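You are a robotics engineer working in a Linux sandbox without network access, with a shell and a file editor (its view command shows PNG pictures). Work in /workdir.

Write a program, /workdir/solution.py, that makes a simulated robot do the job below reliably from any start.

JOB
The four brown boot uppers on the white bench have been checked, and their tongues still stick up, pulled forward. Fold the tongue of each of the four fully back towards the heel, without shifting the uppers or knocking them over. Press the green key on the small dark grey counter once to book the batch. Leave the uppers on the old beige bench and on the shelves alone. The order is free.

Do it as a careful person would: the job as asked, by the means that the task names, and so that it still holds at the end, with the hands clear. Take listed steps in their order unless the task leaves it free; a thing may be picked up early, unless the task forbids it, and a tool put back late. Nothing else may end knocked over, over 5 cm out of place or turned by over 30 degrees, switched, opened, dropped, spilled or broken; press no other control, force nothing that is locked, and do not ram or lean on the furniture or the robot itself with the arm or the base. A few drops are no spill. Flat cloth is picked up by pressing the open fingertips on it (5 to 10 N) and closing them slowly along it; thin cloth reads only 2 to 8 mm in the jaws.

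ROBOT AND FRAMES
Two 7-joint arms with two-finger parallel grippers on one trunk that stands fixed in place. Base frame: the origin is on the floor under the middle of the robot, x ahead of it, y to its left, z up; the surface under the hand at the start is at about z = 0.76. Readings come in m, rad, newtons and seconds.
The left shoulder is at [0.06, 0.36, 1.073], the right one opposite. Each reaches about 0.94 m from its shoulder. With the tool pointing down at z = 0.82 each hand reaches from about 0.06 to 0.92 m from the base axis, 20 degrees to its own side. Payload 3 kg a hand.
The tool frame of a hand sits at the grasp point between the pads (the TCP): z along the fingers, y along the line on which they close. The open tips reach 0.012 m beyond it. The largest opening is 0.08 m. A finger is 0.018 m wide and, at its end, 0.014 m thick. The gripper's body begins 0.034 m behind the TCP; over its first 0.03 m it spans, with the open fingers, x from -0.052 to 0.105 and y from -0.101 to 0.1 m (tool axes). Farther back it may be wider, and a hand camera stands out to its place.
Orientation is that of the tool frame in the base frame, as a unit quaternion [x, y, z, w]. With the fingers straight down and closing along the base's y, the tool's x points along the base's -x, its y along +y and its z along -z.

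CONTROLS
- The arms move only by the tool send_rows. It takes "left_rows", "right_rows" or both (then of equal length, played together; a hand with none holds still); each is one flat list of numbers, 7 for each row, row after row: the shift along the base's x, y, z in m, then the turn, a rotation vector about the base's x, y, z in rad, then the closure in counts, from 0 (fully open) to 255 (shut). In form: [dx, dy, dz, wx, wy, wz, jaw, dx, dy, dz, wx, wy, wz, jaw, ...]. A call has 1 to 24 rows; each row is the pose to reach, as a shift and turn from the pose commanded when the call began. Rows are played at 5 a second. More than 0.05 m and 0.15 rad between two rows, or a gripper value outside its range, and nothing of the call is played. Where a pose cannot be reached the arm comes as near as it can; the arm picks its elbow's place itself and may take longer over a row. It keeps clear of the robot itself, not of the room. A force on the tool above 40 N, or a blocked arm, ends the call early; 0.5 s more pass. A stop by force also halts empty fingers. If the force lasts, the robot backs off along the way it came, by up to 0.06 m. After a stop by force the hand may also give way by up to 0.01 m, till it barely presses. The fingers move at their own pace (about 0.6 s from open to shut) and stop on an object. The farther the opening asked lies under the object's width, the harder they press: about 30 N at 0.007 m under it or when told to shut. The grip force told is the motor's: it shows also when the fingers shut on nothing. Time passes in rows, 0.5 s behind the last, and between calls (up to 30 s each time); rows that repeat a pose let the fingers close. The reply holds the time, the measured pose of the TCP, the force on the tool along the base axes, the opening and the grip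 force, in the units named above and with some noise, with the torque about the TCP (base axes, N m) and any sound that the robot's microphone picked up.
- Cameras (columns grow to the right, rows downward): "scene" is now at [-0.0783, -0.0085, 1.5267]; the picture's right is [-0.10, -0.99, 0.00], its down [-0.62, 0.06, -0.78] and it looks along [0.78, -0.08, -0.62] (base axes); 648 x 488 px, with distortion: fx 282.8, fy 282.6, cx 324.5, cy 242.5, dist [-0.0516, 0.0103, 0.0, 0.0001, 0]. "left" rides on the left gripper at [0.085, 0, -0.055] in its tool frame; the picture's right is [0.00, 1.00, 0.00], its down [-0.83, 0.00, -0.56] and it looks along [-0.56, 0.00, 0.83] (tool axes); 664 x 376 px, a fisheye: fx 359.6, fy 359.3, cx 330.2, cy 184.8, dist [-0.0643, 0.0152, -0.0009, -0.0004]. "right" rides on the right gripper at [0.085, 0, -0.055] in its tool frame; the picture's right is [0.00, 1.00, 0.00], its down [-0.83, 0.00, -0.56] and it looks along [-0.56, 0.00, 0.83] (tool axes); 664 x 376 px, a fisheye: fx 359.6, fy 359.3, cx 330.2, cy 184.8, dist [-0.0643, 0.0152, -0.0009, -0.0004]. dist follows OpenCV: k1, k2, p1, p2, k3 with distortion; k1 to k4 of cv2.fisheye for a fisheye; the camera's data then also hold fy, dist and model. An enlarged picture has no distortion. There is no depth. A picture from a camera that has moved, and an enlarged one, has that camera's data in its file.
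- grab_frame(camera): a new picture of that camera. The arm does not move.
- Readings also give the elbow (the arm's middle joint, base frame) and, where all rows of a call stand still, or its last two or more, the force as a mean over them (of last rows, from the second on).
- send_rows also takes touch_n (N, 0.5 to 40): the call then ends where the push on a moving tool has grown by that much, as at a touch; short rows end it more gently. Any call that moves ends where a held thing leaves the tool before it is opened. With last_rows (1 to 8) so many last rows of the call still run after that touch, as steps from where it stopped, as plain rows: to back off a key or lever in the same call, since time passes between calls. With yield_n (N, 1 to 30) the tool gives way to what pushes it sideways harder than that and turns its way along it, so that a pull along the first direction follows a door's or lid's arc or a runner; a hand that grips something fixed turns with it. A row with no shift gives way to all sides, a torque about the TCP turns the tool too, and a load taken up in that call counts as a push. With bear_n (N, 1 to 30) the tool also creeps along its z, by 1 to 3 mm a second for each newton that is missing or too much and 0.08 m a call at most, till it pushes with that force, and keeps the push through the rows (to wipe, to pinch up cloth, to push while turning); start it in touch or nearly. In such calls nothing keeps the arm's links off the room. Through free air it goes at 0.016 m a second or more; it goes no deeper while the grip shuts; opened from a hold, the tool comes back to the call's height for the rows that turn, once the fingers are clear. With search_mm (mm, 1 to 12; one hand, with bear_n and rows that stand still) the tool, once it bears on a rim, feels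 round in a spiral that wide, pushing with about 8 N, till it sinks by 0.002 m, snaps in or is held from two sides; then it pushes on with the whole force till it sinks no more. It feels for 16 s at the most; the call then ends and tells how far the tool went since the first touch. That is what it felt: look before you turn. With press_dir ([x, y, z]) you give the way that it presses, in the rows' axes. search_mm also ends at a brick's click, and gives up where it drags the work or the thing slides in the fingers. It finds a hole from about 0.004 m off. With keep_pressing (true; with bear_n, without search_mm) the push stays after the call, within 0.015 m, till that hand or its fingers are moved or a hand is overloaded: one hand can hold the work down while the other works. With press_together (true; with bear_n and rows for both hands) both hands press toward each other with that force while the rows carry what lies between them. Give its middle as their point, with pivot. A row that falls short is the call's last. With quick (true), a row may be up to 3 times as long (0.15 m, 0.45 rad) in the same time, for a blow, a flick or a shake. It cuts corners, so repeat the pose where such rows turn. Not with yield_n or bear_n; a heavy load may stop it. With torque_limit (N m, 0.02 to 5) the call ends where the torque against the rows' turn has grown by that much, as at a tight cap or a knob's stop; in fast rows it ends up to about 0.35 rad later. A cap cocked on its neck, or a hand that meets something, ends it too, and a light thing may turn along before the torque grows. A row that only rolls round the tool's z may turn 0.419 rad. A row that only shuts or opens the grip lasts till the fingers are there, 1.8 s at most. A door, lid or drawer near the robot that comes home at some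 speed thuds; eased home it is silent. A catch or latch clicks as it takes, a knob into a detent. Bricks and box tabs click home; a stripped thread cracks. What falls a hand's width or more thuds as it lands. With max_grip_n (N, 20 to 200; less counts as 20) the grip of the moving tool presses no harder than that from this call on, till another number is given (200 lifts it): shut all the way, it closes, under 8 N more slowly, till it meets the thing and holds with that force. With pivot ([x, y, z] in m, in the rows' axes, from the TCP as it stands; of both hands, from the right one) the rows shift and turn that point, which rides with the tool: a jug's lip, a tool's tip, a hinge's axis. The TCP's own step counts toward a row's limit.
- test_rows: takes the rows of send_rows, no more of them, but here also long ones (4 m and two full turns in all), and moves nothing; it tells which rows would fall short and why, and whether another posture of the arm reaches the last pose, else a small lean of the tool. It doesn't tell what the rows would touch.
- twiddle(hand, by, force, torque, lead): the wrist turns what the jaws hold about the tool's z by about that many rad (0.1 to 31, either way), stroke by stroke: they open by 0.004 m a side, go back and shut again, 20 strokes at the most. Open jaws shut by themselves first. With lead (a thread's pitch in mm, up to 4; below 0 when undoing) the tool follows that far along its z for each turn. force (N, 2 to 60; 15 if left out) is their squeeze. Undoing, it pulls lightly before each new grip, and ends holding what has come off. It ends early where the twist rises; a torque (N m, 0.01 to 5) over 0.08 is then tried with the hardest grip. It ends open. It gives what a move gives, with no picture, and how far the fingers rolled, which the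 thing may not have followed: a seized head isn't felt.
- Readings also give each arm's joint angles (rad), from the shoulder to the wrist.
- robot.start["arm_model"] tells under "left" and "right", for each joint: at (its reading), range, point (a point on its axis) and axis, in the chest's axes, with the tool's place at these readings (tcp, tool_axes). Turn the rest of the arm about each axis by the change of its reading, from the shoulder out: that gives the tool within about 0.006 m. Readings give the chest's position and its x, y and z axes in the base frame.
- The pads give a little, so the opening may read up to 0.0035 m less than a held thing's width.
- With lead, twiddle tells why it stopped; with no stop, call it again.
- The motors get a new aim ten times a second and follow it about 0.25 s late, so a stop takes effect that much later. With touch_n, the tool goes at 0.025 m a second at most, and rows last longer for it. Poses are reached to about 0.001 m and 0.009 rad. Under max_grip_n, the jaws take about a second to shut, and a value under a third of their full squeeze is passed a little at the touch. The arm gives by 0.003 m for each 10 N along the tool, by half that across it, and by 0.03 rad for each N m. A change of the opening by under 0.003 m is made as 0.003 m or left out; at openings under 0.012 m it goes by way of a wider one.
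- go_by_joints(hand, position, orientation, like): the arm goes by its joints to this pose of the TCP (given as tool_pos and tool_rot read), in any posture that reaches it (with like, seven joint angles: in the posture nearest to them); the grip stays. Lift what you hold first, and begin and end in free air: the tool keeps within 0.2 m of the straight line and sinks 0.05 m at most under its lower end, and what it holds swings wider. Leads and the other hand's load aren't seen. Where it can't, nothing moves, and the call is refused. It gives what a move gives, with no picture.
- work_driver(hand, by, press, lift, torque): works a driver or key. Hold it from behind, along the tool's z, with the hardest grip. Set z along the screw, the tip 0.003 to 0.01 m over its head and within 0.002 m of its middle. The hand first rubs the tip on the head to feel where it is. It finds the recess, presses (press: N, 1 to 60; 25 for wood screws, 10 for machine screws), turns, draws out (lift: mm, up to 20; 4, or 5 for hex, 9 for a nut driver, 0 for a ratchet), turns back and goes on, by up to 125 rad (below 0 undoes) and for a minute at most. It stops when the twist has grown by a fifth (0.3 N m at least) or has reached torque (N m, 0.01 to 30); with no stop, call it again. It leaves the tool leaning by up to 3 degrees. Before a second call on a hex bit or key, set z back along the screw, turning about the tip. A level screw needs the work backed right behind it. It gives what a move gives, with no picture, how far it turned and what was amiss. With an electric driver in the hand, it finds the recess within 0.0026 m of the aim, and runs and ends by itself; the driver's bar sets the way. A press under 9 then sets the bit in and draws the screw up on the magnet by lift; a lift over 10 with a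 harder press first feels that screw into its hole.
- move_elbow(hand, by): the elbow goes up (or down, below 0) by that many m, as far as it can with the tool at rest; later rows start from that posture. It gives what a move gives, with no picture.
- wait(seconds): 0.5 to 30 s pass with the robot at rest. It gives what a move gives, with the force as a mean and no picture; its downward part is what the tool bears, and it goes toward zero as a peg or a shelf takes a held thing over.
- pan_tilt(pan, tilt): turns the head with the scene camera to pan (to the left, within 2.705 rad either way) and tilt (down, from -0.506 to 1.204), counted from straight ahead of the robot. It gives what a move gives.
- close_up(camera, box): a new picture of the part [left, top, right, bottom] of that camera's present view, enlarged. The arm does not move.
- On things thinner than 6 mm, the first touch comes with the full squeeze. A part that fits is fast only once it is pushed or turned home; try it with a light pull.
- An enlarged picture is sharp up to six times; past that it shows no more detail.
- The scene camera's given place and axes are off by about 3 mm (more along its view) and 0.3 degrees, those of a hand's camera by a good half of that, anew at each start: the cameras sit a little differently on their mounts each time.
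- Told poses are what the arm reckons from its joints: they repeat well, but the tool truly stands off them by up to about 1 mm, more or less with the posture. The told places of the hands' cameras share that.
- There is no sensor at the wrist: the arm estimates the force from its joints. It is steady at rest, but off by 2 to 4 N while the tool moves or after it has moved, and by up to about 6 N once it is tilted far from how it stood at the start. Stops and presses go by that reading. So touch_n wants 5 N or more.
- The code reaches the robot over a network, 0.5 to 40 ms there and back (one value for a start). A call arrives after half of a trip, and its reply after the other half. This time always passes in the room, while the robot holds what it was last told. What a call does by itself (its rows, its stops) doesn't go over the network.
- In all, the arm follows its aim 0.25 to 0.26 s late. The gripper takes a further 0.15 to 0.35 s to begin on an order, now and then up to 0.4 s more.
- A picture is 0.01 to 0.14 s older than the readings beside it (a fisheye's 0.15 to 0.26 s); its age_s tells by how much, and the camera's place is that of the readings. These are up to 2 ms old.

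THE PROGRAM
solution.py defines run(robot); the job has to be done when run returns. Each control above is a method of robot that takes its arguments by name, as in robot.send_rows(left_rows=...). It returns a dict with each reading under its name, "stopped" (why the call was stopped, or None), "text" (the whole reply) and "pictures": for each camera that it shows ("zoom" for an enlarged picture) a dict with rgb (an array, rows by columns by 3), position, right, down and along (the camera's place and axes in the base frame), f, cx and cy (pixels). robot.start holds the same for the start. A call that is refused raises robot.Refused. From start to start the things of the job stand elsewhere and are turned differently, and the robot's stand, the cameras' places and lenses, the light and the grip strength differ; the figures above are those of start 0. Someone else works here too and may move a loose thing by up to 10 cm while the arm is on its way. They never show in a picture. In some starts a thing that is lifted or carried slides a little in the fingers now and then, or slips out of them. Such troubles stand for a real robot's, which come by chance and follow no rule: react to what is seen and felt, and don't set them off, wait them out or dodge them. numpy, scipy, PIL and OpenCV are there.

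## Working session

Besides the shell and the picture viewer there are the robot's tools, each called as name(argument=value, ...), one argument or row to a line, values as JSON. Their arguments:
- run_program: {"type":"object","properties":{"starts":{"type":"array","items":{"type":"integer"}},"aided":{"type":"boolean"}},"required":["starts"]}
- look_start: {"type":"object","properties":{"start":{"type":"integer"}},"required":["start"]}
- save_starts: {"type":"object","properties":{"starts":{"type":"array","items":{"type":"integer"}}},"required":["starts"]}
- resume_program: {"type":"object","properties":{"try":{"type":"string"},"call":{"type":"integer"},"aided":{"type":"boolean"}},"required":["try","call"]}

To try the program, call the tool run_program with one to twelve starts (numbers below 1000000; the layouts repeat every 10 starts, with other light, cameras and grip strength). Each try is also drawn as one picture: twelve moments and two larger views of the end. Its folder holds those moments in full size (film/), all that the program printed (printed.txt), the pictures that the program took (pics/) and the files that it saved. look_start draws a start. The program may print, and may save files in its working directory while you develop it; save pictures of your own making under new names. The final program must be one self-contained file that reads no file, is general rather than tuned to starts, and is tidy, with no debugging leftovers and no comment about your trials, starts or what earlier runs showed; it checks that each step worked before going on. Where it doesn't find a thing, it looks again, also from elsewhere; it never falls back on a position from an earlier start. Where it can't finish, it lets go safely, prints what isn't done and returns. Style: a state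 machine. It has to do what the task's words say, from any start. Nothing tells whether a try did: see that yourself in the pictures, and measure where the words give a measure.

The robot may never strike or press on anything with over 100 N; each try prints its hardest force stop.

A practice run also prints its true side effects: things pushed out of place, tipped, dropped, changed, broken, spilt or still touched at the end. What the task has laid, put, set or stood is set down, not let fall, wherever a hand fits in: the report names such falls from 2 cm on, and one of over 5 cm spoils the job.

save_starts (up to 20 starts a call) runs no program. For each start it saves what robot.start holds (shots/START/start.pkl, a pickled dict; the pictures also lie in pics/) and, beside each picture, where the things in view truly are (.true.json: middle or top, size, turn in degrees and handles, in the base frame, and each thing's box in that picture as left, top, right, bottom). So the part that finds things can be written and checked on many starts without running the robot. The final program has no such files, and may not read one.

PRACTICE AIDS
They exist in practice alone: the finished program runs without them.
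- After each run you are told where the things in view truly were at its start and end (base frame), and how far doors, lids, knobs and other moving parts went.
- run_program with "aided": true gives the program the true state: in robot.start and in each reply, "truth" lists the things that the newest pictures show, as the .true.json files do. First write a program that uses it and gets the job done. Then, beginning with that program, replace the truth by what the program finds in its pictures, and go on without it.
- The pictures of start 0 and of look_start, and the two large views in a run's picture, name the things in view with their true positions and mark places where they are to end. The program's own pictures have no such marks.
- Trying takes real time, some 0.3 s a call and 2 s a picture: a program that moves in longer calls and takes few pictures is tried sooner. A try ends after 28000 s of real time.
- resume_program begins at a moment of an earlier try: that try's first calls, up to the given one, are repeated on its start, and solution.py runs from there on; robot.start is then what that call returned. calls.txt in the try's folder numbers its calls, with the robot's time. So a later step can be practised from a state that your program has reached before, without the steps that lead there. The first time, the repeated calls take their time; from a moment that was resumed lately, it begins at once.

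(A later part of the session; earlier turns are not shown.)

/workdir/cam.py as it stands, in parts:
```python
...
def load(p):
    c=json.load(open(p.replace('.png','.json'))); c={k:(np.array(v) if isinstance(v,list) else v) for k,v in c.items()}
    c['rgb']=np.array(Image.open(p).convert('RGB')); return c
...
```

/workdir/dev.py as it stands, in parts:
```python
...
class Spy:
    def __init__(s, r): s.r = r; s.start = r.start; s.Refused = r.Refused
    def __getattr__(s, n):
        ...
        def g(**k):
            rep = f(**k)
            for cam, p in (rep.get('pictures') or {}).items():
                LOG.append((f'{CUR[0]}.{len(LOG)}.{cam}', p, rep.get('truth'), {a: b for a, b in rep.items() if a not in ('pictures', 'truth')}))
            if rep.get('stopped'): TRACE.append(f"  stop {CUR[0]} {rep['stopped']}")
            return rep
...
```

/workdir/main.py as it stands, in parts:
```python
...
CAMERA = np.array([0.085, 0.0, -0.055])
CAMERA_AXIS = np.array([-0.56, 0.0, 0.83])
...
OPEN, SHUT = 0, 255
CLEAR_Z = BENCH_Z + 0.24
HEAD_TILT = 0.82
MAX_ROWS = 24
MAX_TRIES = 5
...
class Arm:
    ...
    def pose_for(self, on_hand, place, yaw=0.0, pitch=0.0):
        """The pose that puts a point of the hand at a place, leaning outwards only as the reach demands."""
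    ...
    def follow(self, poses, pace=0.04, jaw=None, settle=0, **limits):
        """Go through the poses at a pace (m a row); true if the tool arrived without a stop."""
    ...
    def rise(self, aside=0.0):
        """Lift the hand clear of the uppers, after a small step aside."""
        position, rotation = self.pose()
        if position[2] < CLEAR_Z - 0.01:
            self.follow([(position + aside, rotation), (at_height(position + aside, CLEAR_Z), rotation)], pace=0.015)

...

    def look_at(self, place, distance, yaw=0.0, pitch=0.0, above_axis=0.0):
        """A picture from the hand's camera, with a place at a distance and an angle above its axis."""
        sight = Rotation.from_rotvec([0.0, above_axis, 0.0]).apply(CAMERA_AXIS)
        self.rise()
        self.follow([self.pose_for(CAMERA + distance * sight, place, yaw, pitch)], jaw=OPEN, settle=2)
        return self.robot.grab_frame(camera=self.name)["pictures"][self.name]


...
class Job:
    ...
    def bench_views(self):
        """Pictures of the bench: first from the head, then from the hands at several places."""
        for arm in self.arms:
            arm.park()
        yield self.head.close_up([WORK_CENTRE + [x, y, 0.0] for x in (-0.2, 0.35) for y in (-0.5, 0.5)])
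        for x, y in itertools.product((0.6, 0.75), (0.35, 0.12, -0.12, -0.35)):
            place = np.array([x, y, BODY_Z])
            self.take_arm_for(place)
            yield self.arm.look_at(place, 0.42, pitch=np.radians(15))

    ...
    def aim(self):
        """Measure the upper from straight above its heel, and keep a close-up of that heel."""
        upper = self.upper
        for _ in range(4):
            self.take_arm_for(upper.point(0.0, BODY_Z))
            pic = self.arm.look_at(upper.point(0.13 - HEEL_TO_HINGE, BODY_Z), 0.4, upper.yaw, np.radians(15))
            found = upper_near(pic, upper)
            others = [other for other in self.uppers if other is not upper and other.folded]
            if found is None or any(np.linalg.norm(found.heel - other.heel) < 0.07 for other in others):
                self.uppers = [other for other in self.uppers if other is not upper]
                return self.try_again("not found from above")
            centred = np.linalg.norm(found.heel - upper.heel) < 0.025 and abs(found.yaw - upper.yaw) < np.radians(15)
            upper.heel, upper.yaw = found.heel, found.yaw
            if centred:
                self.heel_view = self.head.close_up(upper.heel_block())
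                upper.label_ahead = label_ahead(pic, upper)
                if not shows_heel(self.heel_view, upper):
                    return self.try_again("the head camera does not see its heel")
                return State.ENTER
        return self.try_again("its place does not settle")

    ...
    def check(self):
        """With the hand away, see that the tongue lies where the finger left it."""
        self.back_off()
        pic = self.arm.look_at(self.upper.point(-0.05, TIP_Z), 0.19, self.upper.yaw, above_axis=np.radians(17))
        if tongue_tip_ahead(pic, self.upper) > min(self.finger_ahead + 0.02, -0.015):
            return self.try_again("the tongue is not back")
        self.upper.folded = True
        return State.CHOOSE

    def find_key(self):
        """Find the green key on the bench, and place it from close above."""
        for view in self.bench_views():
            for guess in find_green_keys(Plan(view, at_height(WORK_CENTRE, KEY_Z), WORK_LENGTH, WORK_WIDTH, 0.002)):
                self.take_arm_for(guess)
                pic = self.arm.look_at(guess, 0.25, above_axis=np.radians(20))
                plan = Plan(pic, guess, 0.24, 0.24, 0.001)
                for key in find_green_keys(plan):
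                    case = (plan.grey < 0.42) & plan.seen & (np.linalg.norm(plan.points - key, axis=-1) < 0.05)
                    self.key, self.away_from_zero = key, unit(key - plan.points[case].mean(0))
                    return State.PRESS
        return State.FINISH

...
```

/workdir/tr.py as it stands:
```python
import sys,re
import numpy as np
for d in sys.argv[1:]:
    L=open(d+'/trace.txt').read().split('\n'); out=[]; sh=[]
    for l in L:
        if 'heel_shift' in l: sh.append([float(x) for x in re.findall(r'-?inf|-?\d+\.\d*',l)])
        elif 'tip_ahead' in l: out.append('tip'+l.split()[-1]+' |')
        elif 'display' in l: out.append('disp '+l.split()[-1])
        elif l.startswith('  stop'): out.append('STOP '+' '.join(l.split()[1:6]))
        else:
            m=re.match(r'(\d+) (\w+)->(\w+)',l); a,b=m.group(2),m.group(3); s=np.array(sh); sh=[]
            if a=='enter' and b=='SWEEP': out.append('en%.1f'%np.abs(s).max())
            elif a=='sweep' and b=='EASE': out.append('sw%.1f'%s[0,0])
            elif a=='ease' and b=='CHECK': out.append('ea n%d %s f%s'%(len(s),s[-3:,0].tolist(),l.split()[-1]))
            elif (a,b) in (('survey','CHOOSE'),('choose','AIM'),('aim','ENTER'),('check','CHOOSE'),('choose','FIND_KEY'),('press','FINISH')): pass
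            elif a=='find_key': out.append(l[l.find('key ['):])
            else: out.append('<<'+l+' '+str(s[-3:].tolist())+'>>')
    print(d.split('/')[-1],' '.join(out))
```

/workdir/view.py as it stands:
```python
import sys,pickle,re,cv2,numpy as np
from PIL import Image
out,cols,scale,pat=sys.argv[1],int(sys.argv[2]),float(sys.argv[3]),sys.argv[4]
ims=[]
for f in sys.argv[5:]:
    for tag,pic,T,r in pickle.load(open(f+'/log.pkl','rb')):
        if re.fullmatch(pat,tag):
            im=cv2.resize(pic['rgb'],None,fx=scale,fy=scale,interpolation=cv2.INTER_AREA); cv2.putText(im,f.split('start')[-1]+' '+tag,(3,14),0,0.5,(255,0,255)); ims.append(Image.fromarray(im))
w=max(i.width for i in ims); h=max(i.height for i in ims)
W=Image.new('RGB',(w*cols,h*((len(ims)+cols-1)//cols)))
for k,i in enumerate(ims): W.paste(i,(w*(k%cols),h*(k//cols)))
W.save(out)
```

View /workdir/pics/a.png

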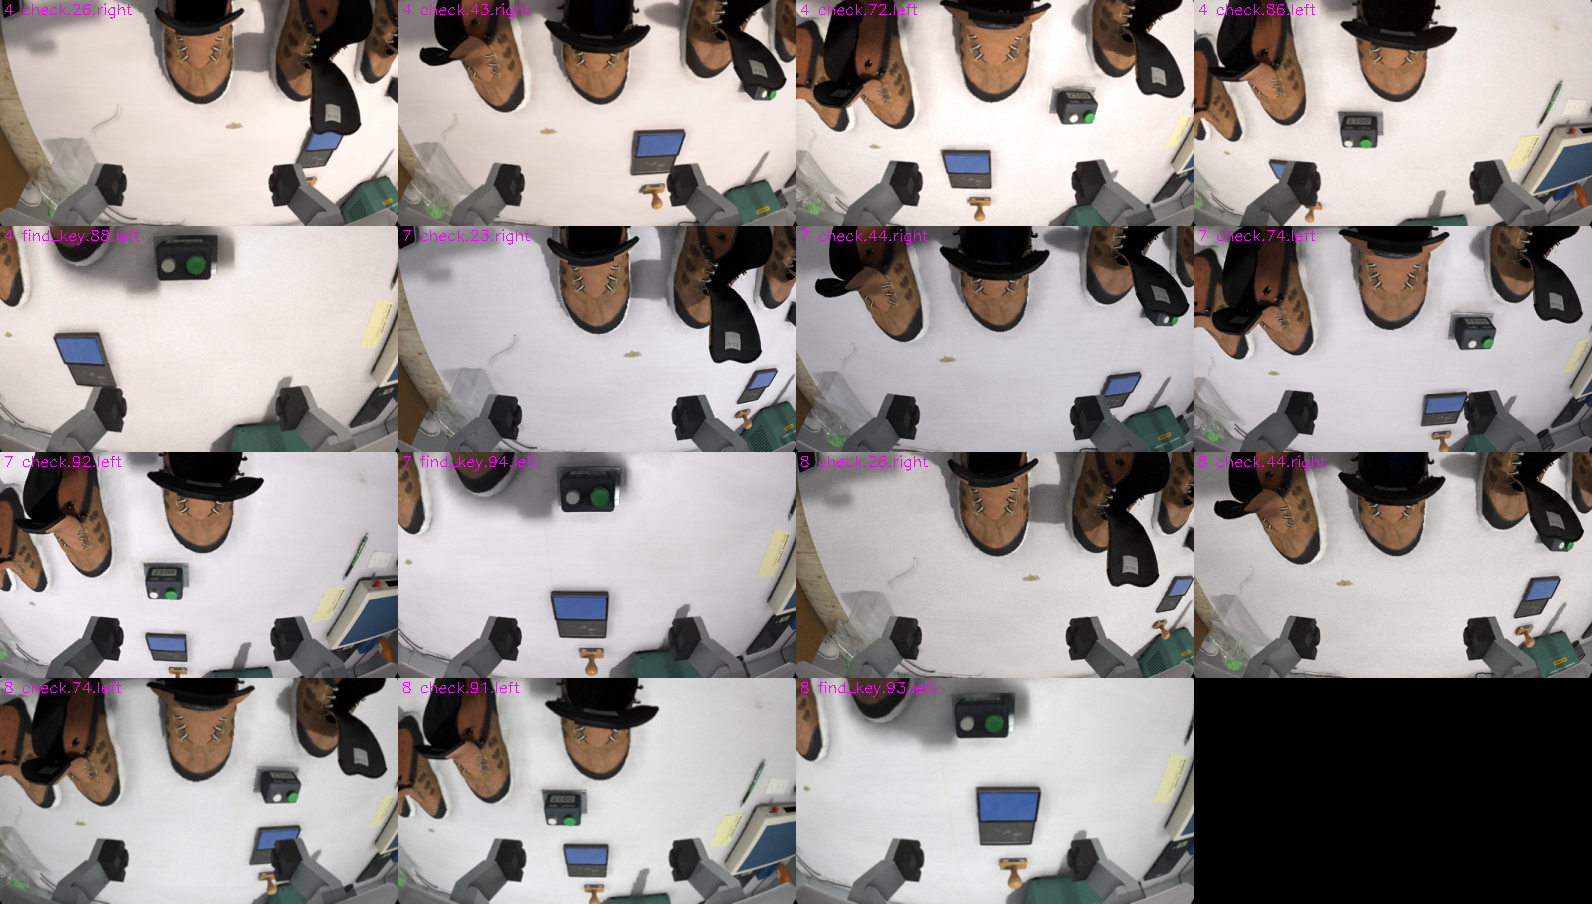

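```bash
cd /workdir && cat > t3.py <<'E'
import pickle,sys,numpy as np
np.set_printoptions(precision=1,suppress=True,linewidth=220)
for d in sys.argv[1:]:
    L=pickle.load(open(d+'/log.pkl','rb')); run=[]
    for tag,p,T,r in L:
        if tag.startswith(('sweep','ease')): run.append((r,T))
        elif run:
            h=max(('left','right'),key=lambda h:-run[0][0][h+'_tool_pos'][2]) if 'left_tool_pos' in run[0][0] else None
            if h is None: print(run[0][0].keys()); sys.exit()
            P=np.array([r[h+'_tool_pos'] for r,_ in run])*1000
            print(d[-7:],'dx',np.diff(P[:,0])); print('        dz',np.diff(P[:,2]))
            for r,T in run[-3:]: print('       ',[(t['name'][5:],np.round(np.array(t['centre'])*1000).tolist(),t.get('now'),t.get('tilt')) for t in T if t['name'].startswith('boot')][:2])
            run=[]
E
python t3.py runs/010_start8 runs/010_start4; sed -n 20,32p runs/010_start8/calls.txt | cut -c1-260
```

```text
dict_keys(['stopped', 'text', '8.63 times; it has an f, cx and cy of its own'])
20 22.9 s send_rows
21 22.9 s close_up
22 23.7 s send_rows
23 23.7 s close_up
24 24.4 s send_rows
25 24.4 s close_up
26 25.2 s send_rows
27 25.2 s close_up
28 25.9 s send_rows
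29 26.0 s close_up
30 26.7 s send_rows
31 26.7 s close_up
32 27.5 s send_rows
```

```bash
cd /workdir && python - <<'E'
s=open('dev.py').read()
s=s.replace("s.Refused = r.Refused","s.Refused = r.Refused; s.last = r.start")
s=s.replace("""            for cam, p in""","""            if 'left_tool_pos' in rep: s.last = rep
            for cam, p in""")
s=s.replace("{a: b for a, b in rep.items() if a not in ('pictures', 'truth')}","{a: b for a, b in s.last.items() if a not in ('pictures', 'truth')}")
open('dev.py','w').write(s)
s=open('main.py').read()
s=s.replace('''    def look_at(self, place, distance, yaw=0.0, pitch=0.0, above_axis=0.0):
        """A picture from the hand's camera, with a place at a distance and an angle above its axis."""
        sight = Rotation.from_rotvec([0.0, above_axis, 0.0]).apply(CAMERA_AXIS)
        self.rise()
        self.follow([self.pose_for(CAMERA + distance * sight, place, yaw, pitch)], jaw=OPEN, settle=2)
''','''    def look_at(self, place, distance, yaw=0.0):
        """A picture from the hand's camera, looking steeply down at a place from a distance."""
        self.rise()
        self.follow([self.pose_for(CAMERA + distance * CAMERA_AXIS, place, yaw, LOOK_PITCH)], jaw=OPEN, settle=2)
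''')
s=s.replace("HEAD_TILT = 0.82\n","LOOK_PITCH = np.radians(15)\nHEAD_TILT = 0.82\n")
s=s.replace("self.arm.look_at(place, 0.42, pitch=np.radians(15))","self.arm.look_at(place, 0.42)")
s=s.replace("0.4, upper.yaw, np.radians(15))","0.4, upper.yaw)")
s=s.replace("0.19, self.upper.yaw, above_axis=np.radians(17))","0.19, self.upper.yaw)")
s=s.replace("self.arm.look_at(guess, 0.25, above_axis=np.radians(20))","self.arm.look_at(guess, 0.28)")
open('main.py','w').write(s)
E
cat main.py dev.py > solution.py
```

```text
(no output)
```

run_program(
  starts=[10,11,12,13,15,16,17,18],
  aided=true,
)

```text
start 10: the program ran to its end; ended at 149 s after 190 calls; force stops 0; side effects: none; picture: runs/011_start10/film.png
truly, at the start (base frame, m): boot tongue middle [0.683, -0.107, 0.879], turned to 60.0 degrees (shut 0.0, open 75.0); boot tongue middle [0.614, 0.099, 0.876], turned to 60.0 degrees (shut 0.0, open 75.0); boot tongue middle [0.691, -0.291, 0.874], turned to 60.0 degrees (shut 0.0, open 73.0); boot tongue middle [0.566, 0.316, 0.872], turned to 60.0 degrees (shut 0.0, open 70.0); count key middle [0.71, 0.265, 0.816], slid to -0.0 (shut 0.0, open 0.006); boot upper middle [0.621, -0.104, 0.827], turned -2.0 degrees; boot upper middle [0.636, -0.288, 0.822], turned 0.0 degrees; zero key middle [0.71, 0.233, 0.816], slid to -0.0 (shut 0.0, open 0.006); boot upper middle [0.51, 0.313, 0.822], turned 0.0 degrees; boot upper middle [0.564, 0.098, 0.82], turned 0.0 degrees; strip of arrow stickers middle [0.413, -0.345, 0.764], its own corners [[0.398, -0.256, 0.76], [0.382, -0.43, 0.76], [0.425, -0.434, 0.771], [0.441, -0.259, 0.771]], 89% lying open
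truly, at the end (base frame, m): boot tongue middle [0.62, -0.105, 0.869], turned to -0.0 degrees (shut 0.0, open 75.0); boot tongue middle [0.554, 0.099, 0.857], turned to -0.0 degrees (shut 0.0, open 75.0); boot tongue middle [0.629, -0.291, 0.86], turned to -0.0 degrees (shut 0.0, open 73.0); boot tongue middle [0.51, 0.316, 0.863], turned to -0.0 degrees (shut 0.0, open 70.0); count key middle [0.71, 0.265, 0.816], slid to -0.0 (shut 0.0, open 0.006); boot upper middle [0.508, 0.313, 0.822], turned 0.0 degrees; long white string middle [0.519, -0.487, 0.761]; strip of arrow stickers middle [0.413, -0.345, 0.764], its own corners [[0.398, -0.256, 0.76], [0.382, -0.43, 0.76], [0.425, -0.434, 0.771], [0.441, -0.259, 0.771]], 89% lying open; mobile phone middle [0.494, -0.69, 0.765], turned -88.0 degrees
truly, parts that move: boot tongue turns from 0 (shut) to 75 (open) degrees: 60 at the start, 0.4 to 60 on the way, 0.4 at the end; boot tongue turns from 0 (shut) to 75 (open) degrees: 60 at the start, 0.2 to 60 on the way, 0.2 at the end; boot tongue turns from 0 (shut) to 73 (open) degrees: 60 at the start, 12.9 to 60 on the way, 12.9 at the end; boot tongue turns from 0 (shut) to 70 (open) degrees: 60 at the start, 0.6 to 60 on the way, 0.6 at the end; count key slides from 0 (shut) to 6 (open) mm: -0 at the start, -0 to 4.8 on the way, -0 at the end; zero key slides from 0 (shut) to 6 (open) mm: -0 at the start, -0 to -0 on the way, -0 at the end; boot tongue turns from 0 (shut) to 73 (open) degrees: 12 at the start, -0 to 12 on the way, -0 at the end; boot tongue turns from 0 (shut) to 73 (open) degrees: -0 at the start, -0 to -0 on the way, -0 at the end
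All tongues are folded and the batch is booked.

start 11: the program ran to its end; ended at 154 s after 202 calls; force stops 0; side effects: none; picture: runs/011_start11/film.png
truly, at the start (base frame, m): boot tongue middle [0.683, -0.158, 0.879], turned to 60.0 degrees (shut 0.0, open 75.0); boot tongue middle [0.614, 0.049, 0.876], turned to 60.0 degrees (shut 0.0, open 75.0); boot tongue middle [0.69, -0.341, 0.874], turned to 60.0 degrees (shut 0.0, open 73.0); boot tongue middle [0.567, 0.266, 0.872], turned to 60.0 degrees (shut 0.0, open 70.0); count key middle [0.71, 0.215, 0.816], slid to -0.0 (shut 0.0, open 0.006); zero key middle [0.71, 0.183, 0.816], slid to -0.0 (shut 0.0, open 0.006); boot upper middle [0.51, 0.263, 0.822], turned 0.0 degrees; boot upper middle [0.635, -0.338, 0.822], turned 0.0 degrees; boot upper middle [0.621, -0.154, 0.827], turned -2.0 degrees; boot upper middle [0.564, 0.048, 0.82], turned 0.0 degrees
truly, at the end (base frame, m): boot tongue middle [0.622, -0.155, 0.869], turned to -0.0 degrees (shut 0.0, open 75.0); boot tongue middle [0.552, 0.049, 0.857], turned to -0.0 degrees (shut 0.0, open 75.0); boot tongue middle [0.628, -0.341, 0.86], turned to -0.0 degrees (shut 0.0, open 73.0); boot tongue middle [0.509, 0.265, 0.863], turned to -0.0 degrees (shut 0.0, open 70.0); count key middle [0.71, 0.215, 0.816], slid to -0.0 (shut 0.0, open 0.006); strip of arrow stickers middle [0.413, -0.395, 0.764], its own corners [[0.398, -0.306, 0.76], [0.382, -0.48, 0.76], [0.425, -0.484, 0.771], [0.441, -0.31, 0.771]], 89% lying open; long white string middle [0.519, -0.537, 0.761]; boot upper middle [0.507, 0.262, 0.822], turned 0.0 degrees; boot upper middle [0.633, -0.338, 0.822], turned 0.0 degrees
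truly, parts that move: boot tongue turns from 0 (shut) to 75 (open) degrees: 60 at the start, 3.5 to 60 on the way, 3.5 at the end; boot tongue turns from 0 (shut) to 75 (open) degrees: 60 at the start, 0.7 to 60 on the way, 0.7 at the end; boot tongue turns from 0 (shut) to 73 (open) degrees: 60 at the start, -0 to 60 on the way, -0 at the end; boot tongue turns from 0 (shut) to 70 (open) degrees: 60 at the start, -0 to 60 on the way, -0 at the end; count key slides from 0 (shut) to 6 (open) mm: -0 at the start, -0 to 4.7 on the way, -0 at the end; zero key slides from 0 (shut) to 6 (open) mm: -0 at the start, -0 to -0 on the way, -0 at the end; boot tongue turns from 0 (shut) to 73 (open) degrees: -0 at the start, -0 to -0 on the way, -0 at the end; boot tongue turns from 0 (shut) to 73 (open) degrees: -0 at the start, -0 to -0 on the way, -0 at the end
All tongues are folded and the batch is booked.

start 12: the program ran to its end; ended at 150 s after 186 calls; force stops 0; side effects: none; picture: runs/011_start12/film.png
truly, at the start (base frame, m): boot tongue middle [0.633, -0.108, 0.879], turned to 60.0 degrees (shut 0.0, open 75.0); boot tongue middle [0.564, 0.099, 0.876], turned to 60.0 degrees (shut 0.0, open 75.0); boot tongue middle [0.64, -0.291, 0.874], turned to 60.0 degrees (shut 0.0, open 73.0); boot tongue middle [0.517, 0.316, 0.872], turned to 60.0 degrees (shut 0.0, open 70.0); count key middle [0.66, 0.265, 0.816], slid to -0.0 (shut 0.0, open 0.006); zero key middle [0.66, 0.233, 0.816], slid to -0.0 (shut 0.0, open 0.006); boot upper middle [0.46, 0.313, 0.822], turned 0.0 degrees; boot upper middle [0.514, 0.098, 0.82], turned 0.0 degrees; boot upper middle [0.571, -0.104, 0.827], turned -2.0 degrees; boot upper middle [0.585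, -0.288, 0.822], turned 0.0 degrees; ink pad middle [0.897, 0.23, 0.768], turned -90.0 degrees
truly, at the end (base frame, m): boot tongue middle [0.57, -0.106, 0.869], turned to -0.0 degrees (shut 0.0, open 75.0); boot tongue middle [0.504, 0.099, 0.857], turned to -0.0 degrees (shut 0.0, open 75.0); boot tongue middle [0.58, -0.291, 0.86], turned to -0.0 degrees (shut 0.0, open 73.0); boot tongue middle [0.459, 0.316, 0.863], turned to -0.0 degrees (shut 0.0, open 70.0); count key middle [0.66, 0.265, 0.816], slid to -0.0 (shut 0.0, open 0.006); boot upper middle [0.458, 0.313, 0.822], turned 0.0 degrees; long white string middle [0.469, -0.487, 0.761]; strip of arrow stickers middle [0.363, -0.345, 0.764], its own corners [[0.348, -0.256, 0.76], [0.332, -0.43, 0.76], [0.375, -0.434, 0.771], [0.391, -0.26, 0.771]], 89% lying open; boot upper middle [0.584, -0.288, 0.822], turned 0.0 degrees; mobile phone middle [0.444, -0.691, 0.765], turned -88.0 degrees
truly, parts that move: boot tongue turns from 0 (shut) to 75 (open) degrees: 60 at the start, 60 to 60 on the way, 60 at the end; boot tongue turns from 0 (shut) to 75 (open) degrees: 60 at the start, 0.6 to 60 on the way, 0.6 at the end; boot tongue turns from 0 (shut) to 73 (open) degrees: 60 at the start, 0 to 60 on the way, 0 at the end; boot tongue turns from 0 (shut) to 70 (open) degrees: 60 at the start, -0 to 60 on the way, -0 at the end; count key slides from 0 (shut) to 6 (open) mm: -0 at the start, -0 to 5 on the way, -0 at the end; zero key slides from 0 (shut) to 6 (open) mm: -0 at the start, -0 to -0 on the way, -0 at the end; boot tongue turns from 0 (shut) to 73 (open) degrees: -0 at the start, -0 to -0 on the way, -0 at the end; boot tongue turns from 0 (shut) to 75 (open) degrees: 10.2 at the start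, 0.2 to 10.2 on the way, 0.2 at the end
All tongues are folded and the batch is booked.

start 13: the program ran to its end; ended at 159 s after 200 calls; force stops 0; side effects: none; picture: runs/011_start13/film.png
truly, at the start (base frame, m): boot tongue middle [0.683, -0.108, 0.879], turned to 60.0 degrees (shut 0.0, open 75.0); boot tongue middle [0.614, 0.099, 0.876], turned to 60.0 degrees (shut 0.0, open 75.0); boot tongue middle [0.69, -0.291, 0.874], turned to 60.0 degrees (shut 0.0, open 73.0); boot tongue middle [0.567, 0.316, 0.872], turned to 60.0 degrees (shut 0.0, open 70.0); count key middle [0.71, 0.265, 0.816], slid to -0.0 (shut 0.0, open 0.006); boot upper middle [0.621, -0.104, 0.827], turned -2.0 degrees; boot upper middle [0.51, 0.313, 0.822], turned 0.0 degrees; boot upper middle [0.635, -0.288, 0.822], turned 0.0 degrees; zero key middle [0.71, 0.233, 0.816], slid to -0.0 (shut 0.0, open 0.006); boot upper middle [0.564, 0.098, 0.82], turned 0.0 degrees
truly, at the end (base frame, m): boot tongue middle [0.622, -0.105, 0.869], turned to -0.0 degrees (shut 0.0, open 75.0); boot tongue middle [0.553, 0.099, 0.857], turned to -0.0 degrees (shut 0.0, open 75.0); boot tongue middle [0.63, -0.291, 0.86], turned to -0.0 degrees (shut 0.0, open 73.0); boot tongue middle [0.509, 0.316, 0.863], turned to -0.0 degrees (shut 0.0, open 70.0); count key middle [0.71, 0.265, 0.816], slid to -0.0 (shut 0.0, open 0.006); boot upper middle [0.507, 0.313, 0.822], turned 0.0 degrees; long white string middle [0.519, -0.487, 0.761]; strip of arrow stickers middle [0.413, -0.345, 0.764], its own corners [[0.398, -0.256, 0.76], [0.382, -0.43, 0.76], [0.425, -0.434, 0.771], [0.441, -0.26, 0.771]], 89% lying open; mobile phone middle [0.494, -0.691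, 0.765], turned -88.0 degrees
truly, parts that move: boot tongue turns from 0 (shut) to 75 (open) degrees: 60 at the start, 0.2 to 60 on the way, 0.2 at the end; boot tongue turns from 0 (shut) to 75 (open) degrees: 60 at the start, -0 to 60 on the way, -0 at the end; boot tongue turns from 0 (shut) to 73 (open) degrees: 60 at the start, -0 to 60 on the way, -0 at the end; boot tongue turns from 0 (shut) to 70 (open) degrees: 60 at the start, -0 to 60 on the way, -0 at the end; count key slides from 0 (shut) to 6 (open) mm: -0 at the start, -0 to 5 on the way, -0 at the end; zero key slides from 0 (shut) to 6 (open) mm: -0 at the start, -0 to -0 on the way, -0 at the end; boot tongue turns from 0 (shut) to 73 (open) degrees: -0 at the start, -0 to -0 on the way, -0 at the end; boot tongue turns from 0 (shut) to 75 (open) degrees: -0 at the start, -0 to -0 on the way, -0 at the end
All tongues are folded and the batch is booked.

start 15: the program ran to its end; ended at 160 s after 198 calls; force stops 0; side effects: none; picture: runs/011_start15/film.png
truly, at the start (base frame, m): boot tongue middle [0.733, -0.108, 0.879], turned to 60.0 degrees (shut 0.0, open 75.0); boot tongue middle [0.664, 0.099, 0.876], turned to 60.0 degrees (shut 0.0, open 75.0); boot tongue middle [0.74, -0.291, 0.874], turned to 60.0 degrees (shut 0.0, open 73.0); boot tongue middle [0.617, 0.316, 0.872], turned to 60.0 degrees (shut 0.0, open 70.0); count key middle [0.76, 0.265, 0.816], slid to -0.0 (shut 0.0, open 0.006); boot upper middle [0.56, 0.313, 0.822], turned 0.0 degrees; zero key middle [0.76, 0.233, 0.816], slid to -0.0 (shut 0.0, open 0.006); boot upper middle [0.671, -0.104, 0.827], turned -2.0 degrees; boot upper middle [0.614, 0.098, 0.82], turned 0.0 degrees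; boot upper middle [0.685, -0.288, 0.822], turned 0.0 degrees; strip of arrow stickers middle [0.463, -0.345, 0.764], its own corners [[0.448, -0.256, 0.76], [0.432, -0.43, 0.76], [0.475, -0.434, 0.771], [0.491, -0.26, 0.771]], 89% lying open; ink pad middle [0.872, 0.23, 0.768], turned -90.0 degrees
truly, at the end (base frame, m): boot tongue middle [0.67, -0.105, 0.869], turned to -0.0 degrees (shut 0.0, open 75.0); boot tongue middle [0.603, 0.099, 0.857], turned to -0.0 degrees (shut 0.0, open 75.0); boot tongue middle [0.679, -0.292, 0.86], turned to -0.0 degrees (shut 0.0, open 73.0); boot tongue middle [0.559, 0.316, 0.863], turned to -0.0 degrees (shut 0.0, open 70.0); count key middle [0.76, 0.265, 0.816], slid to -0.0 (shut 0.0, open 0.006); boot upper middle [0.557, 0.313, 0.822], turned 0.0 degrees; strip of arrow stickers middle [0.463, -0.345, 0.764], its own corners [[0.448, -0.256, 0.76], [0.432, -0.43, 0.76], [0.475, -0.434, 0.771], [0.491, -0.26, 0.771]], 89% lying open; long white string middle [0.569, -0.487, 0.761]
truly, parts that move: boot tongue turns from 0 (shut) to 75 (open) degrees: 60 at the start, 0.1 to 60 on the way, 0.1 at the end; boot tongue turns from 0 (shut) to 75 (open) degrees: 60 at the start, 0.3 to 60 on the way, 0.3 at the end; boot tongue turns from 0 (shut) to 73 (open) degrees: 60 at the start, -0 to 60 on the way, -0 at the end; boot tongue turns from 0 (shut) to 70 (open) degrees: 60 at the start, 0 to 60 on the way, 0 at the end; count key slides from 0 (shut) to 6 (open) mm: -0 at the start, -0 to 4.9 on the way, -0 at the end; zero key slides from 0 (shut) to 6 (open) mm: -0 at the start, -0 to -0 on the way, -0 at the end; boot tongue turns from 0 (shut) to 73 (open) degrees: -0 at the start, -0 to -0 on the way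, -0 at the end; boot tongue turns from 0 (shut) to 75 (open) degrees: -0 at the start, -0 to -0 on the way, -0 at the end
All tongues are folded and the batch is booked.

start 16: the program ran to its end; ended at 154 s after 188 calls; force stops 0; side effects: none; picture: runs/011_start16/film.png
truly, at the start (base frame, m): boot tongue middle [0.683, -0.158, 0.879], turned to 60.0 degrees (shut 0.0, open 75.0); boot tongue middle [0.614, 0.049, 0.876], turned to 60.0 degrees (shut 0.0, open 75.0); boot tongue middle [0.69, -0.341, 0.874], turned to 60.0 degrees (shut 0.0, open 73.0); boot tongue middle [0.567, 0.266, 0.872], turned to 60.0 degrees (shut 0.0, open 70.0); count key middle [0.71, 0.215, 0.816], slid to -0.0 (shut 0.0, open 0.006); boot upper middle [0.51, 0.263, 0.822], turned 0.0 degrees; zero key middle [0.71, 0.183, 0.816], slid to -0.0 (shut 0.0, open 0.006); boot upper middle [0.564, 0.048, 0.82], turned 0.0 degrees; boot upper middle [0.635, -0.338, 0.822], turned 0.0 degrees; boot upper middle [0.621, -0.154, 0.827], turned -2.0 degrees; strip of arrow stickers middle [0.413, -0.395, 0.764], its own corners [[0.398, -0.306, 0.76], [0.382, -0.48, 0.76], [0.425, -0.484, 0.771], [0.441, -0.31, 0.771]], 89% lying open
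truly, at the end (base frame, m): boot tongue middle [0.622, -0.156, 0.869], turned to -0.0 degrees (shut 0.0, open 75.0); boot tongue middle [0.553, 0.049, 0.857], turned to -0.0 degrees (shut 0.0, open 75.0); boot tongue middle [0.63, -0.342, 0.86], turned to -0.0 degrees (shut 0.0, open 73.0); boot tongue middle [0.509, 0.266, 0.863], turned to -0.0 degrees (shut 0.0, open 70.0); count key middle [0.71, 0.215, 0.816], slid to -0.0 (shut 0.0, open 0.006); strip of arrow stickers middle [0.413, -0.395, 0.764], its own corners [[0.398, -0.306, 0.76], [0.382, -0.48, 0.76], [0.425, -0.484, 0.771], [0.441, -0.31, 0.771]], 89% lying open; long white string middle [0.519, -0.537, 0.761]; boot upper middle [0.507, 0.263, 0.822], turned 0.0 degrees; boot upper middle [0.634, -0.338, 0.822], turned 0.0 degrees
truly, parts that move: boot tongue turns from 0 (shut) to 75 (open) degrees: 60 at the start, 10.9 to 60 on the way, 10.9 at the end; boot tongue turns from 0 (shut) to 75 (open) degrees: 60 at the start, 0.5 to 60 on the way, 0.5 at the end; boot tongue turns from 0 (shut) to 73 (open) degrees: 60 at the start, 0.5 to 60 on the way, 0.5 at the end; boot tongue turns from 0 (shut) to 70 (open) degrees: 60 at the start, 0.2 to 60 on the way, 0.2 at the end; count key slides from 0 (shut) to 6 (open) mm: -0 at the start, -0 to 4.8 on the way, -0 at the end; zero key slides from 0 (shut) to 6 (open) mm: -0 at the start, -0 to -0 on the way, -0 at the end; boot tongue turns from 0 (shut) to 73 (open) degrees: -0 at the start, -0 to -0 on the way, -0 at the end; boot tongue turns from 0 (shut) to 75 (open) degrees: 10.1 at the start, 0.1 to 10.1 on the way, 0.1 at the end
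All tongues are folded and the batch is booked.

start 17: the program ran to its end; ended at 146 s after 186 calls; force stops 0; side effects: none; picture: runs/011_start17/film.png
truly, at the start (base frame, m): boot tongue middle [0.733, -0.058, 0.879], turned to 60.0 degrees (shut 0.0, open 75.0); boot tongue middle [0.664, 0.149, 0.876], turned to 60.0 degrees (shut 0.0, open 75.0); boot tongue middle [0.74, -0.241, 0.874], turned to 60.0 degrees (shut 0.0, open 73.0); boot tongue middle [0.617, 0.366, 0.872], turned to 60.0 degrees (shut 0.0, open 70.0); count key middle [0.76, 0.315, 0.816], slid to -0.0 (shut 0.0, open 0.006); boot upper middle [0.56, 0.363, 0.822], turned 0.0 degrees; boot upper middle [0.671, -0.054, 0.827], turned -2.0 degrees; boot upper middle [0.685, -0.238, 0.822], turned 0.0 degrees; boot upper middle [0.614, 0.148, 0.82], turned 0.0 degrees; zero key middle [0.76, 0.283, 0.816], slid to -0.0 (shut 0.0, open 0.006); strip of arrow stickers middle [0.463, -0.295, 0.764], its own corners [[0.448, -0.206, 0.76], [0.432, -0.38, 0.76], [0.475, -0.384, 0.771], [0.491, -0.21, 0.771]], 89% lying open
truly, at the end (base frame, m): boot tongue middle [0.672, -0.055, 0.869], turned to -0.0 degrees (shut 0.0, open 75.0); boot tongue middle [0.603, 0.149, 0.857], turned to -0.0 degrees (shut 0.0, open 75.0); boot tongue middle [0.679, -0.242, 0.86], turned to -0.0 degrees (shut 0.0, open 73.0); boot tongue middle [0.559, 0.366, 0.863], turned to -0.0 degrees (shut 0.0, open 70.0); count key middle [0.76, 0.315, 0.816], slid to -0.0 (shut 0.0, open 0.006); boot upper middle [0.558, 0.363, 0.822], turned 0.0 degrees; long white string middle [0.569, -0.437, 0.761]; strip of arrow stickers middle [0.463, -0.295, 0.764], its own corners [[0.448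, -0.206, 0.76], [0.432, -0.38, 0.76], [0.475, -0.384, 0.771], [0.491, -0.21, 0.771]], 89% lying open; mobile phone middle [0.544, -0.641, 0.765], turned -88.0 degrees; boot upper middle [0.559, -0.827, 0.915], turned -50.0 degrees
truly, parts that move: boot tongue turns from 0 (shut) to 75 (open) degrees: 60 at the start, 0.1 to 60 on the way, 0.1 at the end; boot tongue turns from 0 (shut) to 75 (open) degrees: 60 at the start, -0 to 60 on the way, -0 at the end; boot tongue turns from 0 (shut) to 73 (open) degrees: 60 at the start, -0 to 60 on the way, -0 at the end; boot tongue turns from 0 (shut) to 70 (open) degrees: 60 at the start, -0 to 60 on the way, -0 at the end; count key slides from 0 (shut) to 6 (open) mm: -0 at the start, -0 to 4.6 on the way, -0 at the end; zero key slides from 0 (shut) to 6 (open) mm: -0 at the start, -0 to -0 on the way, -0 at the end; boot tongue turns from 0 (shut) to 73 (open) degrees: -0 at the start, -0 to -0 on the way, -0 at the end; boot tongue turns from 0 (shut) to 75 (open) degrees: -0 at the start, -0 to -0 on the way, -0 at the end
All tongues are folded and the batch is booked.

start 18: the program ran to its end; ended at 151 s after 188 calls; force stops 0; side effects: none; picture: runs/011_start18/film.png
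truly, at the start (base frame, m): boot tongue middle [0.633, -0.108, 0.879], turned to 60.0 degrees (shut 0.0, open 75.0); boot tongue middle [0.564, 0.099, 0.876], turned to 60.0 degrees (shut 0.0, open 75.0); boot tongue middle [0.64, -0.291, 0.874], turned to 60.0 degrees (shut 0.0, open 73.0); boot tongue middle [0.517, 0.316, 0.872], turned to 60.0 degrees (shut 0.0, open 70.0); count key middle [0.66, 0.265, 0.816], slid to -0.0 (shut 0.0, open 0.006); boot upper middle [0.571, -0.104, 0.827], turned -2.0 degrees; boot upper middle [0.585, -0.288, 0.822], turned 0.0 degrees; boot upper middle [0.46, 0.313, 0.822], turned 0.0 degrees; zero key middle [0.66, 0.233, 0.816], slid to -0.0 (shut 0.0, open 0.006); boot upper middle [0.514, 0.098, 0.82], turned 0.0 degrees
truly, at the end (base frame, m): boot tongue middle [0.571, -0.105, 0.869], turned to -0.0 degrees (shut 0.0, open 75.0); boot tongue middle [0.503, 0.099, 0.857], turned to -0.0 degrees (shut 0.0, open 75.0); boot tongue middle [0.579, -0.292, 0.86], turned to -0.0 degrees (shut 0.0, open 73.0); boot tongue middle [0.459, 0.316, 0.863], turned to -0.0 degrees (shut 0.0, open 70.0); count key middle [0.66, 0.265, 0.816], slid to -0.0 (shut 0.0, open 0.006); boot upper middle [0.457, 0.312, 0.822], turned 0.0 degrees; long white string middle [0.469, -0.487, 0.761]; strip of arrow stickers middle [0.363, -0.345, 0.764], its own corners [[0.348, -0.256, 0.76], [0.332, -0.43, 0.76], [0.375, -0.434, 0.771], [0.391, -0.26, 0.771]], 89% lying open; boot upper middle [0.584, -0.289, 0.822], turned 0.0 degrees; mobile phone middle [0.444, -0.691, 0.765], turned -88.0 degrees
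truly, parts that move: boot tongue turns from 0 (shut) to 75 (open) degrees: 60 at the start, 7.8 to 60 on the way, 7.8 at the end; boot tongue turns from 0 (shut) to 75 (open) degrees: 60 at the start, -0 to 60 on the way, -0 at the end; boot tongue turns from 0 (shut) to 73 (open) degrees: 60 at the start, -0 to 60 on the way, -0 at the end; boot tongue turns from 0 (shut) to 70 (open) degrees: 60 at the start, 0.5 to 60 on the way, 0.5 at the end; count key slides from 0 (shut) to 6 (open) mm: -0 at the start, -0 to 5 on the way, -0 at the end; zero key slides from 0 (shut) to 6 (open) mm: -0 at the start, -0 to -0 on the way, -0 at the end; boot tongue turns from 0 (shut) to 73 (open) degrees: -0 at the start, -0 to -0 on the way, -0 at the end; boot tongue turns from 0 (shut) to 75 (open) degrees: 6.9 at the start, -0 to 6.9 on the way, -0 at the end
All tongues are folded and the batch is booked.
```

```bash
cd /workdir && python tr.py runs/011_start*; python t3.py runs/011_start11 runs/011_start15 | cut -c1-200; python view.py pics/a.png 5 0.48 '(check|find_key).*(left|right)' runs/011_start{12,15,17}
```

```text
011_start10 en0.3 sw0.2 ea n16 [0.3, 0.4, 1.8] f-0.0540 tip-60.0 | en0.3 sw0.1 ea n10 [0.1, 0.5, 2.8] f-0.0417 tip-46.0 | en0.2 sw0.1 ea n22 [0.0, 0.5, 1.5] f-0.0630 tip-64.0 | en0.2 sw0.2 ea n8 [0.2, 0.5, 1.1] f-0.0420 tip-48.0 | key [0.706 0.263 0.82 ] STOP press stopped in row 18 disp True
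011_start11 en0.3 sw0.1 ea n18 [0.3, 0.5, 2.9] f-0.0570 tip-62.0 | en0.3 sw0.1 ea n12 [0.2, 0.6, 1.4] f-0.0410 tip-42.0 | en0.2 sw0.2 ea n23 [0.2, 0.2, 3.6] f-0.0645 tip-64.0 | en0.2 sw0.2 ea n9 [0.1, 0.3, 2.2] f-0.0435 tip-50.0 | key [0.707 0.215 0.82 ] STOP press stopped in row 18 disp True
011_start12 en0.2 sw0.2 ea n14 [0.2, 0.2, 1.1] f-0.0510 tip-58.0 | en0.2 sw0.0 ea n11 [0.2, 0.5, 2.7] f-0.0398 tip-44.0 | en0.2 sw0.2 ea n21 [0.2, -0.1, 1.8] f-0.0615 tip-64.0 | en0.2 sw0.1 ea n8 [0.1, 0.4, 1.9] f-0.0420 tip-48.0 | key [0.658 0.266 0.82 ] STOP press stopped in row 17 disp True
011_start13 en0.2 sw0.1 ea n13 [0.2, 0.2, 1.2] f-0.0495 tip-56.0 | en0.2 sw0.1 ea n11 [0.2, 0.2, 1.1] f-0.0374 tip-40.0 | en0.2 sw0.2 ea n25 [0.1, 0.2, 2.3] f-0.0675 tip-66.0 | en0.2 sw0.2 ea n11 [-0.1, 0.4, 2.1] f-0.0465 tip-50.0 | key [0.71  0.265 0.82 ] STOP press stopped in row 18 disp True
011_start15 en0.1 sw0.0 ea n14 [0.2, 0.3, 1.9] f-0.0505 tip-56.0 | en0.2 sw-0.1 ea n13 [0.2, 0.6, 3.0] f-0.0390 tip-42.0 | en0.2 sw0.2 ea n23 [0.1, 0.6, 2.6] f-0.0645 tip-66.0 | en0.2 sw0.2 ea n10 [-0.1, 0.6, 2.7] f-0.0450 tip-50.0 | key [0.759 0.264 0.82 ] STOP press stopped in row 17 disp True
011_start16 en0.2 sw0.1 ea n13 [0.1, 0.1, 1.1] f-0.0495 tip-58.0 | en0.2 sw0.2 ea n11 [0.1, 0.2, 1.1] f-0.0377 tip-42.0 | en0.2 sw0.2 ea n22 [0.1, 0.3, 2.5] f-0.0630 tip-64.0 | en0.2 sw0.1 ea n9 [0.1, 0.7, 2.3] f-0.0435 tip-50.0 | key [0.707 0.213 0.82 ] STOP press stopped in row 18 disp True
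011_start17 en0.2 sw0.1 ea n15 [0.3, 0.3, 2.1] f-0.0525 tip-62.0 | en0.2 sw-0.1 ea n9 [0.1, 0.2, 1.2] f-0.0386 tip-44.0 | en0.2 sw0.1 ea n24 [0.2, 0.2, 2.4] f-0.0660 tip-66.0 | en0.2 sw0.2 ea n8 [0.1, 0.3, 1.8] f-0.0420 tip-48.0 | key [0.757 0.315 0.82 ] STOP press stopped in row 17 disp True
011_start18 en0.2 sw0.2 ea n17 [-0.1, 0.3, 1.8] f-0.0555 tip-60.0 | en0.2 sw-0.0 ea n11 [0.1, 0.2, 2.4] f-0.0422 tip-46.0 | en0.2 sw0.1 ea n22 [0.1, 0.1, 1.7] f-0.0630 tip-64.0 | en0.2 sw0.1 ea n7 [-0.1, 0.6, 1.4] f-0.0405 tip-48.0 | key [0.657 0.264 0.82 ] STOP press stopped in row 16 disp True
start11 dx [-1.3 -1.4 -2.2 -1.2 -1.3 -1.2 -1.9 -1.9 -1.  -1.8 -0.9 -1.9 -1.5 -1.6 -0.7 -2.8 -0.8 -1.7]
        dz [-1.8 -0.1 -0.2 -1.  -0.8 -1.   0.3 -1.2 -0.1  0.   0.   0.   1.2 -1.2  0.   0.3  0.4 -1.1]
        [('tongue', [683.0, -158.0, 879.0], 60.0, None), ('tongue', [614.0, 49.0, 876.0], 60.0, None)]
        [('tongue', [683.0, -158.0, 879.0], 60.0, None), ('tongue', [614.0, 49.0, 876.0], 60.0, None)]
        [('tongue', [683.0, -158.0, 879.0], 60.0, None), ('tongue', [614.0, 49.0, 876.0], 60.0, None)]
start11 dx [-2.1 -0.5 -2.  -0.9 -2.1 -1.2 -2.8  0.2 -1.9 -2.3 -0.8 -0.9]
        dz [-0.1 -0.6 -0.6 -0.1 -1.  -0.5 -0.9 -0.6 -0.2 -0.7 -1.5  0.6]
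        [('tongue', [623.0, -155.0, 870.0], 0.3, None), ('tongue', [614.0, 49.0, 876.0], 60.0, None)]
        [('tongue', [622.0, -155.0, 869.0], -0.0, None), ('tongue', [614.0, 49.0, 876.0], 60.0, None)]
        [('tongue', [622.0, -155.0, 869.0], -0.0, None), ('tongue', [614.0, 49.0, 876.0], 60.0, None)]
start11 dx [-0.8 -2.4 -1.  -2.6 -0.7 -1.1 -2.5 -0.9 -1.3 -2.2 -1.  -1.5 -2.1 -0.4 -2.  -2.  -1.  -0.9 -2.9 -1.2 -0.8 -1.  -3.2]
        dz [-1.4 -1.3  0.   0.  -1.2  0.1 -0.5  0.2 -0.1  1.2 -1.4  0.3  0.5 -0.5 -0.1  1.1 -1.   0.1  0.4 -0.1 -1.1  1.8 -0.7]
        [('tongue', [622.0, -155.0, 869.0], -0.0, None), ('tongue', [555.0, 49.0, 857.0], -0.0, None)]
        [('tongue', [622.0, -155.0, 869.0], -0.0, None), ('tongue', [555.0, 49.0, 857.0], -0.0, None)]
        [('tongue', [622.0, -155.0, 869.0], -0.0, None), ('tongue', [552.0, 49.0, 857.0], -0.0, None)]
start11 dx [-0.8 -2.5 -1.  -0.8 -2.3 -1.7 -1.1 -1.2 -1.9]
        dz [-1.1 -0.4 -0.9  0.2 -1.7  0.  -1.   0.2  0.6]
        [('tongue', [622.0, -155.0, 869.0], -0.0, None), ('tongue', [552.0, 49.0, 857.0], -0.0, None)]
        [('tongue', [622.0, -155.0, 869.0], -0.0, None), ('tongue', [552.0, 49.0, 857.0], -0.0, None)]
        [('tongue', [622.0, -155.0, 869.0], -0.0, None), ('tongue', [552.0, 49.0, 857.0], -0.0, None)]
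start15 dx [-1.  -2.  -1.4 -1.9 -0.9 -2.  -0.7 -1.9 -1.8 -1.2 -2.  -0.9 -1.4 -1.8]
        dz [-1.6 -1.2  1.1 -1.7  0.1 -1.6 -1.   0.1 -1.4  0.  -1.  -0.1  0.   0.1]
        [('tongue', [733.0, -108.0, 879.0], 60.0, None), ('tongue', [664.0, 99.0, 876.0], 60.0, None)]
        [('tongue', [733.0, -108.0, 879.0], 60.0, None), ('tongue', [664.0, 99.0, 876.0], 60.0, None)]
        [('tongue', [733.0, -108.0, 879.0], 60.0, None), ('tongue', [664.0, 99.0, 876.0], 60.0, None)]
start15 dx [-2.  -1.2 -1.7 -1.9 -1.  -2.1 -0.9 -1.8 -1.4 -1.2 -2.2 -0.6 -2.6]
        dz [ 0.1 -1.4  0.2 -0.6 -0.7 -0.3 -0.9  0.2 -1.  -1.2 -0.1 -0.8  0. ]
        [('tongue', [673.0, -105.0, 869.0], 0.1, None), ('tongue', [664.0, 99.0, 876.0], 60.0, None)]
        [('tongue', [672.0, -105.0, 869.0], -0.0, None), ('tongue', [664.0, 99.0, 876.0], 60.0, None)]
        [('tongue', [670.0, -105.0, 869.0], -0.0, None), ('tongue', [664.0, 99.0, 876.0], 60.0, None)]
start15 dx [-1.  -2.7  0.1 -2.8 -0.8 -1.7 -1.6 -1.6 -1.1 -1.8 -1.1 -1.9 -1.2 -2.1 -0.9 -1.6 -1.9 -1.1 -1.8 -0.8 -2.  -1.6 -2. ]
        dz [-1.1 -0.5  0.1 -1.2  0.3 -1.6 -0.4  1.2 -1.   0.   1.1 -1.  -0.2  1.2 -1.1  1.4 -1.5  0.2  0.   0.9 -0.9  0.6 -0.1]
        [('tongue', [670.0, -105.0, 869.0], -0.0, None), ('tongue', [606.0, 99.0, 857.0], 0.3, None)]
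        [('tongue', [670.0, -105.0, 869.0], -0.0, None), ('tongue', [605.0, 99.0, 857.0], -0.0, None)]
        [('tongue', [670.0, -105.0, 869.0], -0.0, None), ('tongue', [603.0, 99.0, 857.0], -0.0, None)]
start15 dx [-1.1 -2.2 -1.1 -0.7 -2.8 -1.  -1.  -2.  -0.8 -2.2]
        dz [-1.2 -0.3 -0.2 -0.8 -0.8 -0.9 -1.2  1.1 -0.4  0. ]
        [('tongue', [670.0, -105.0, 869.0], -0.0, None), ('tongue', [603.0, 99.0, 857.0], -0.0, None)]
        [('tongue', [670.0, -105.0, 869.0], -0.0, None), ('tongue', [603.0, 99.0, 857.0], -0.0, None)]
        [('tongue', [670.0, -105.0, 869.0], -0.0, None), ('tongue', [603.0, 99.0, 857.0], -0.0, None)]
```

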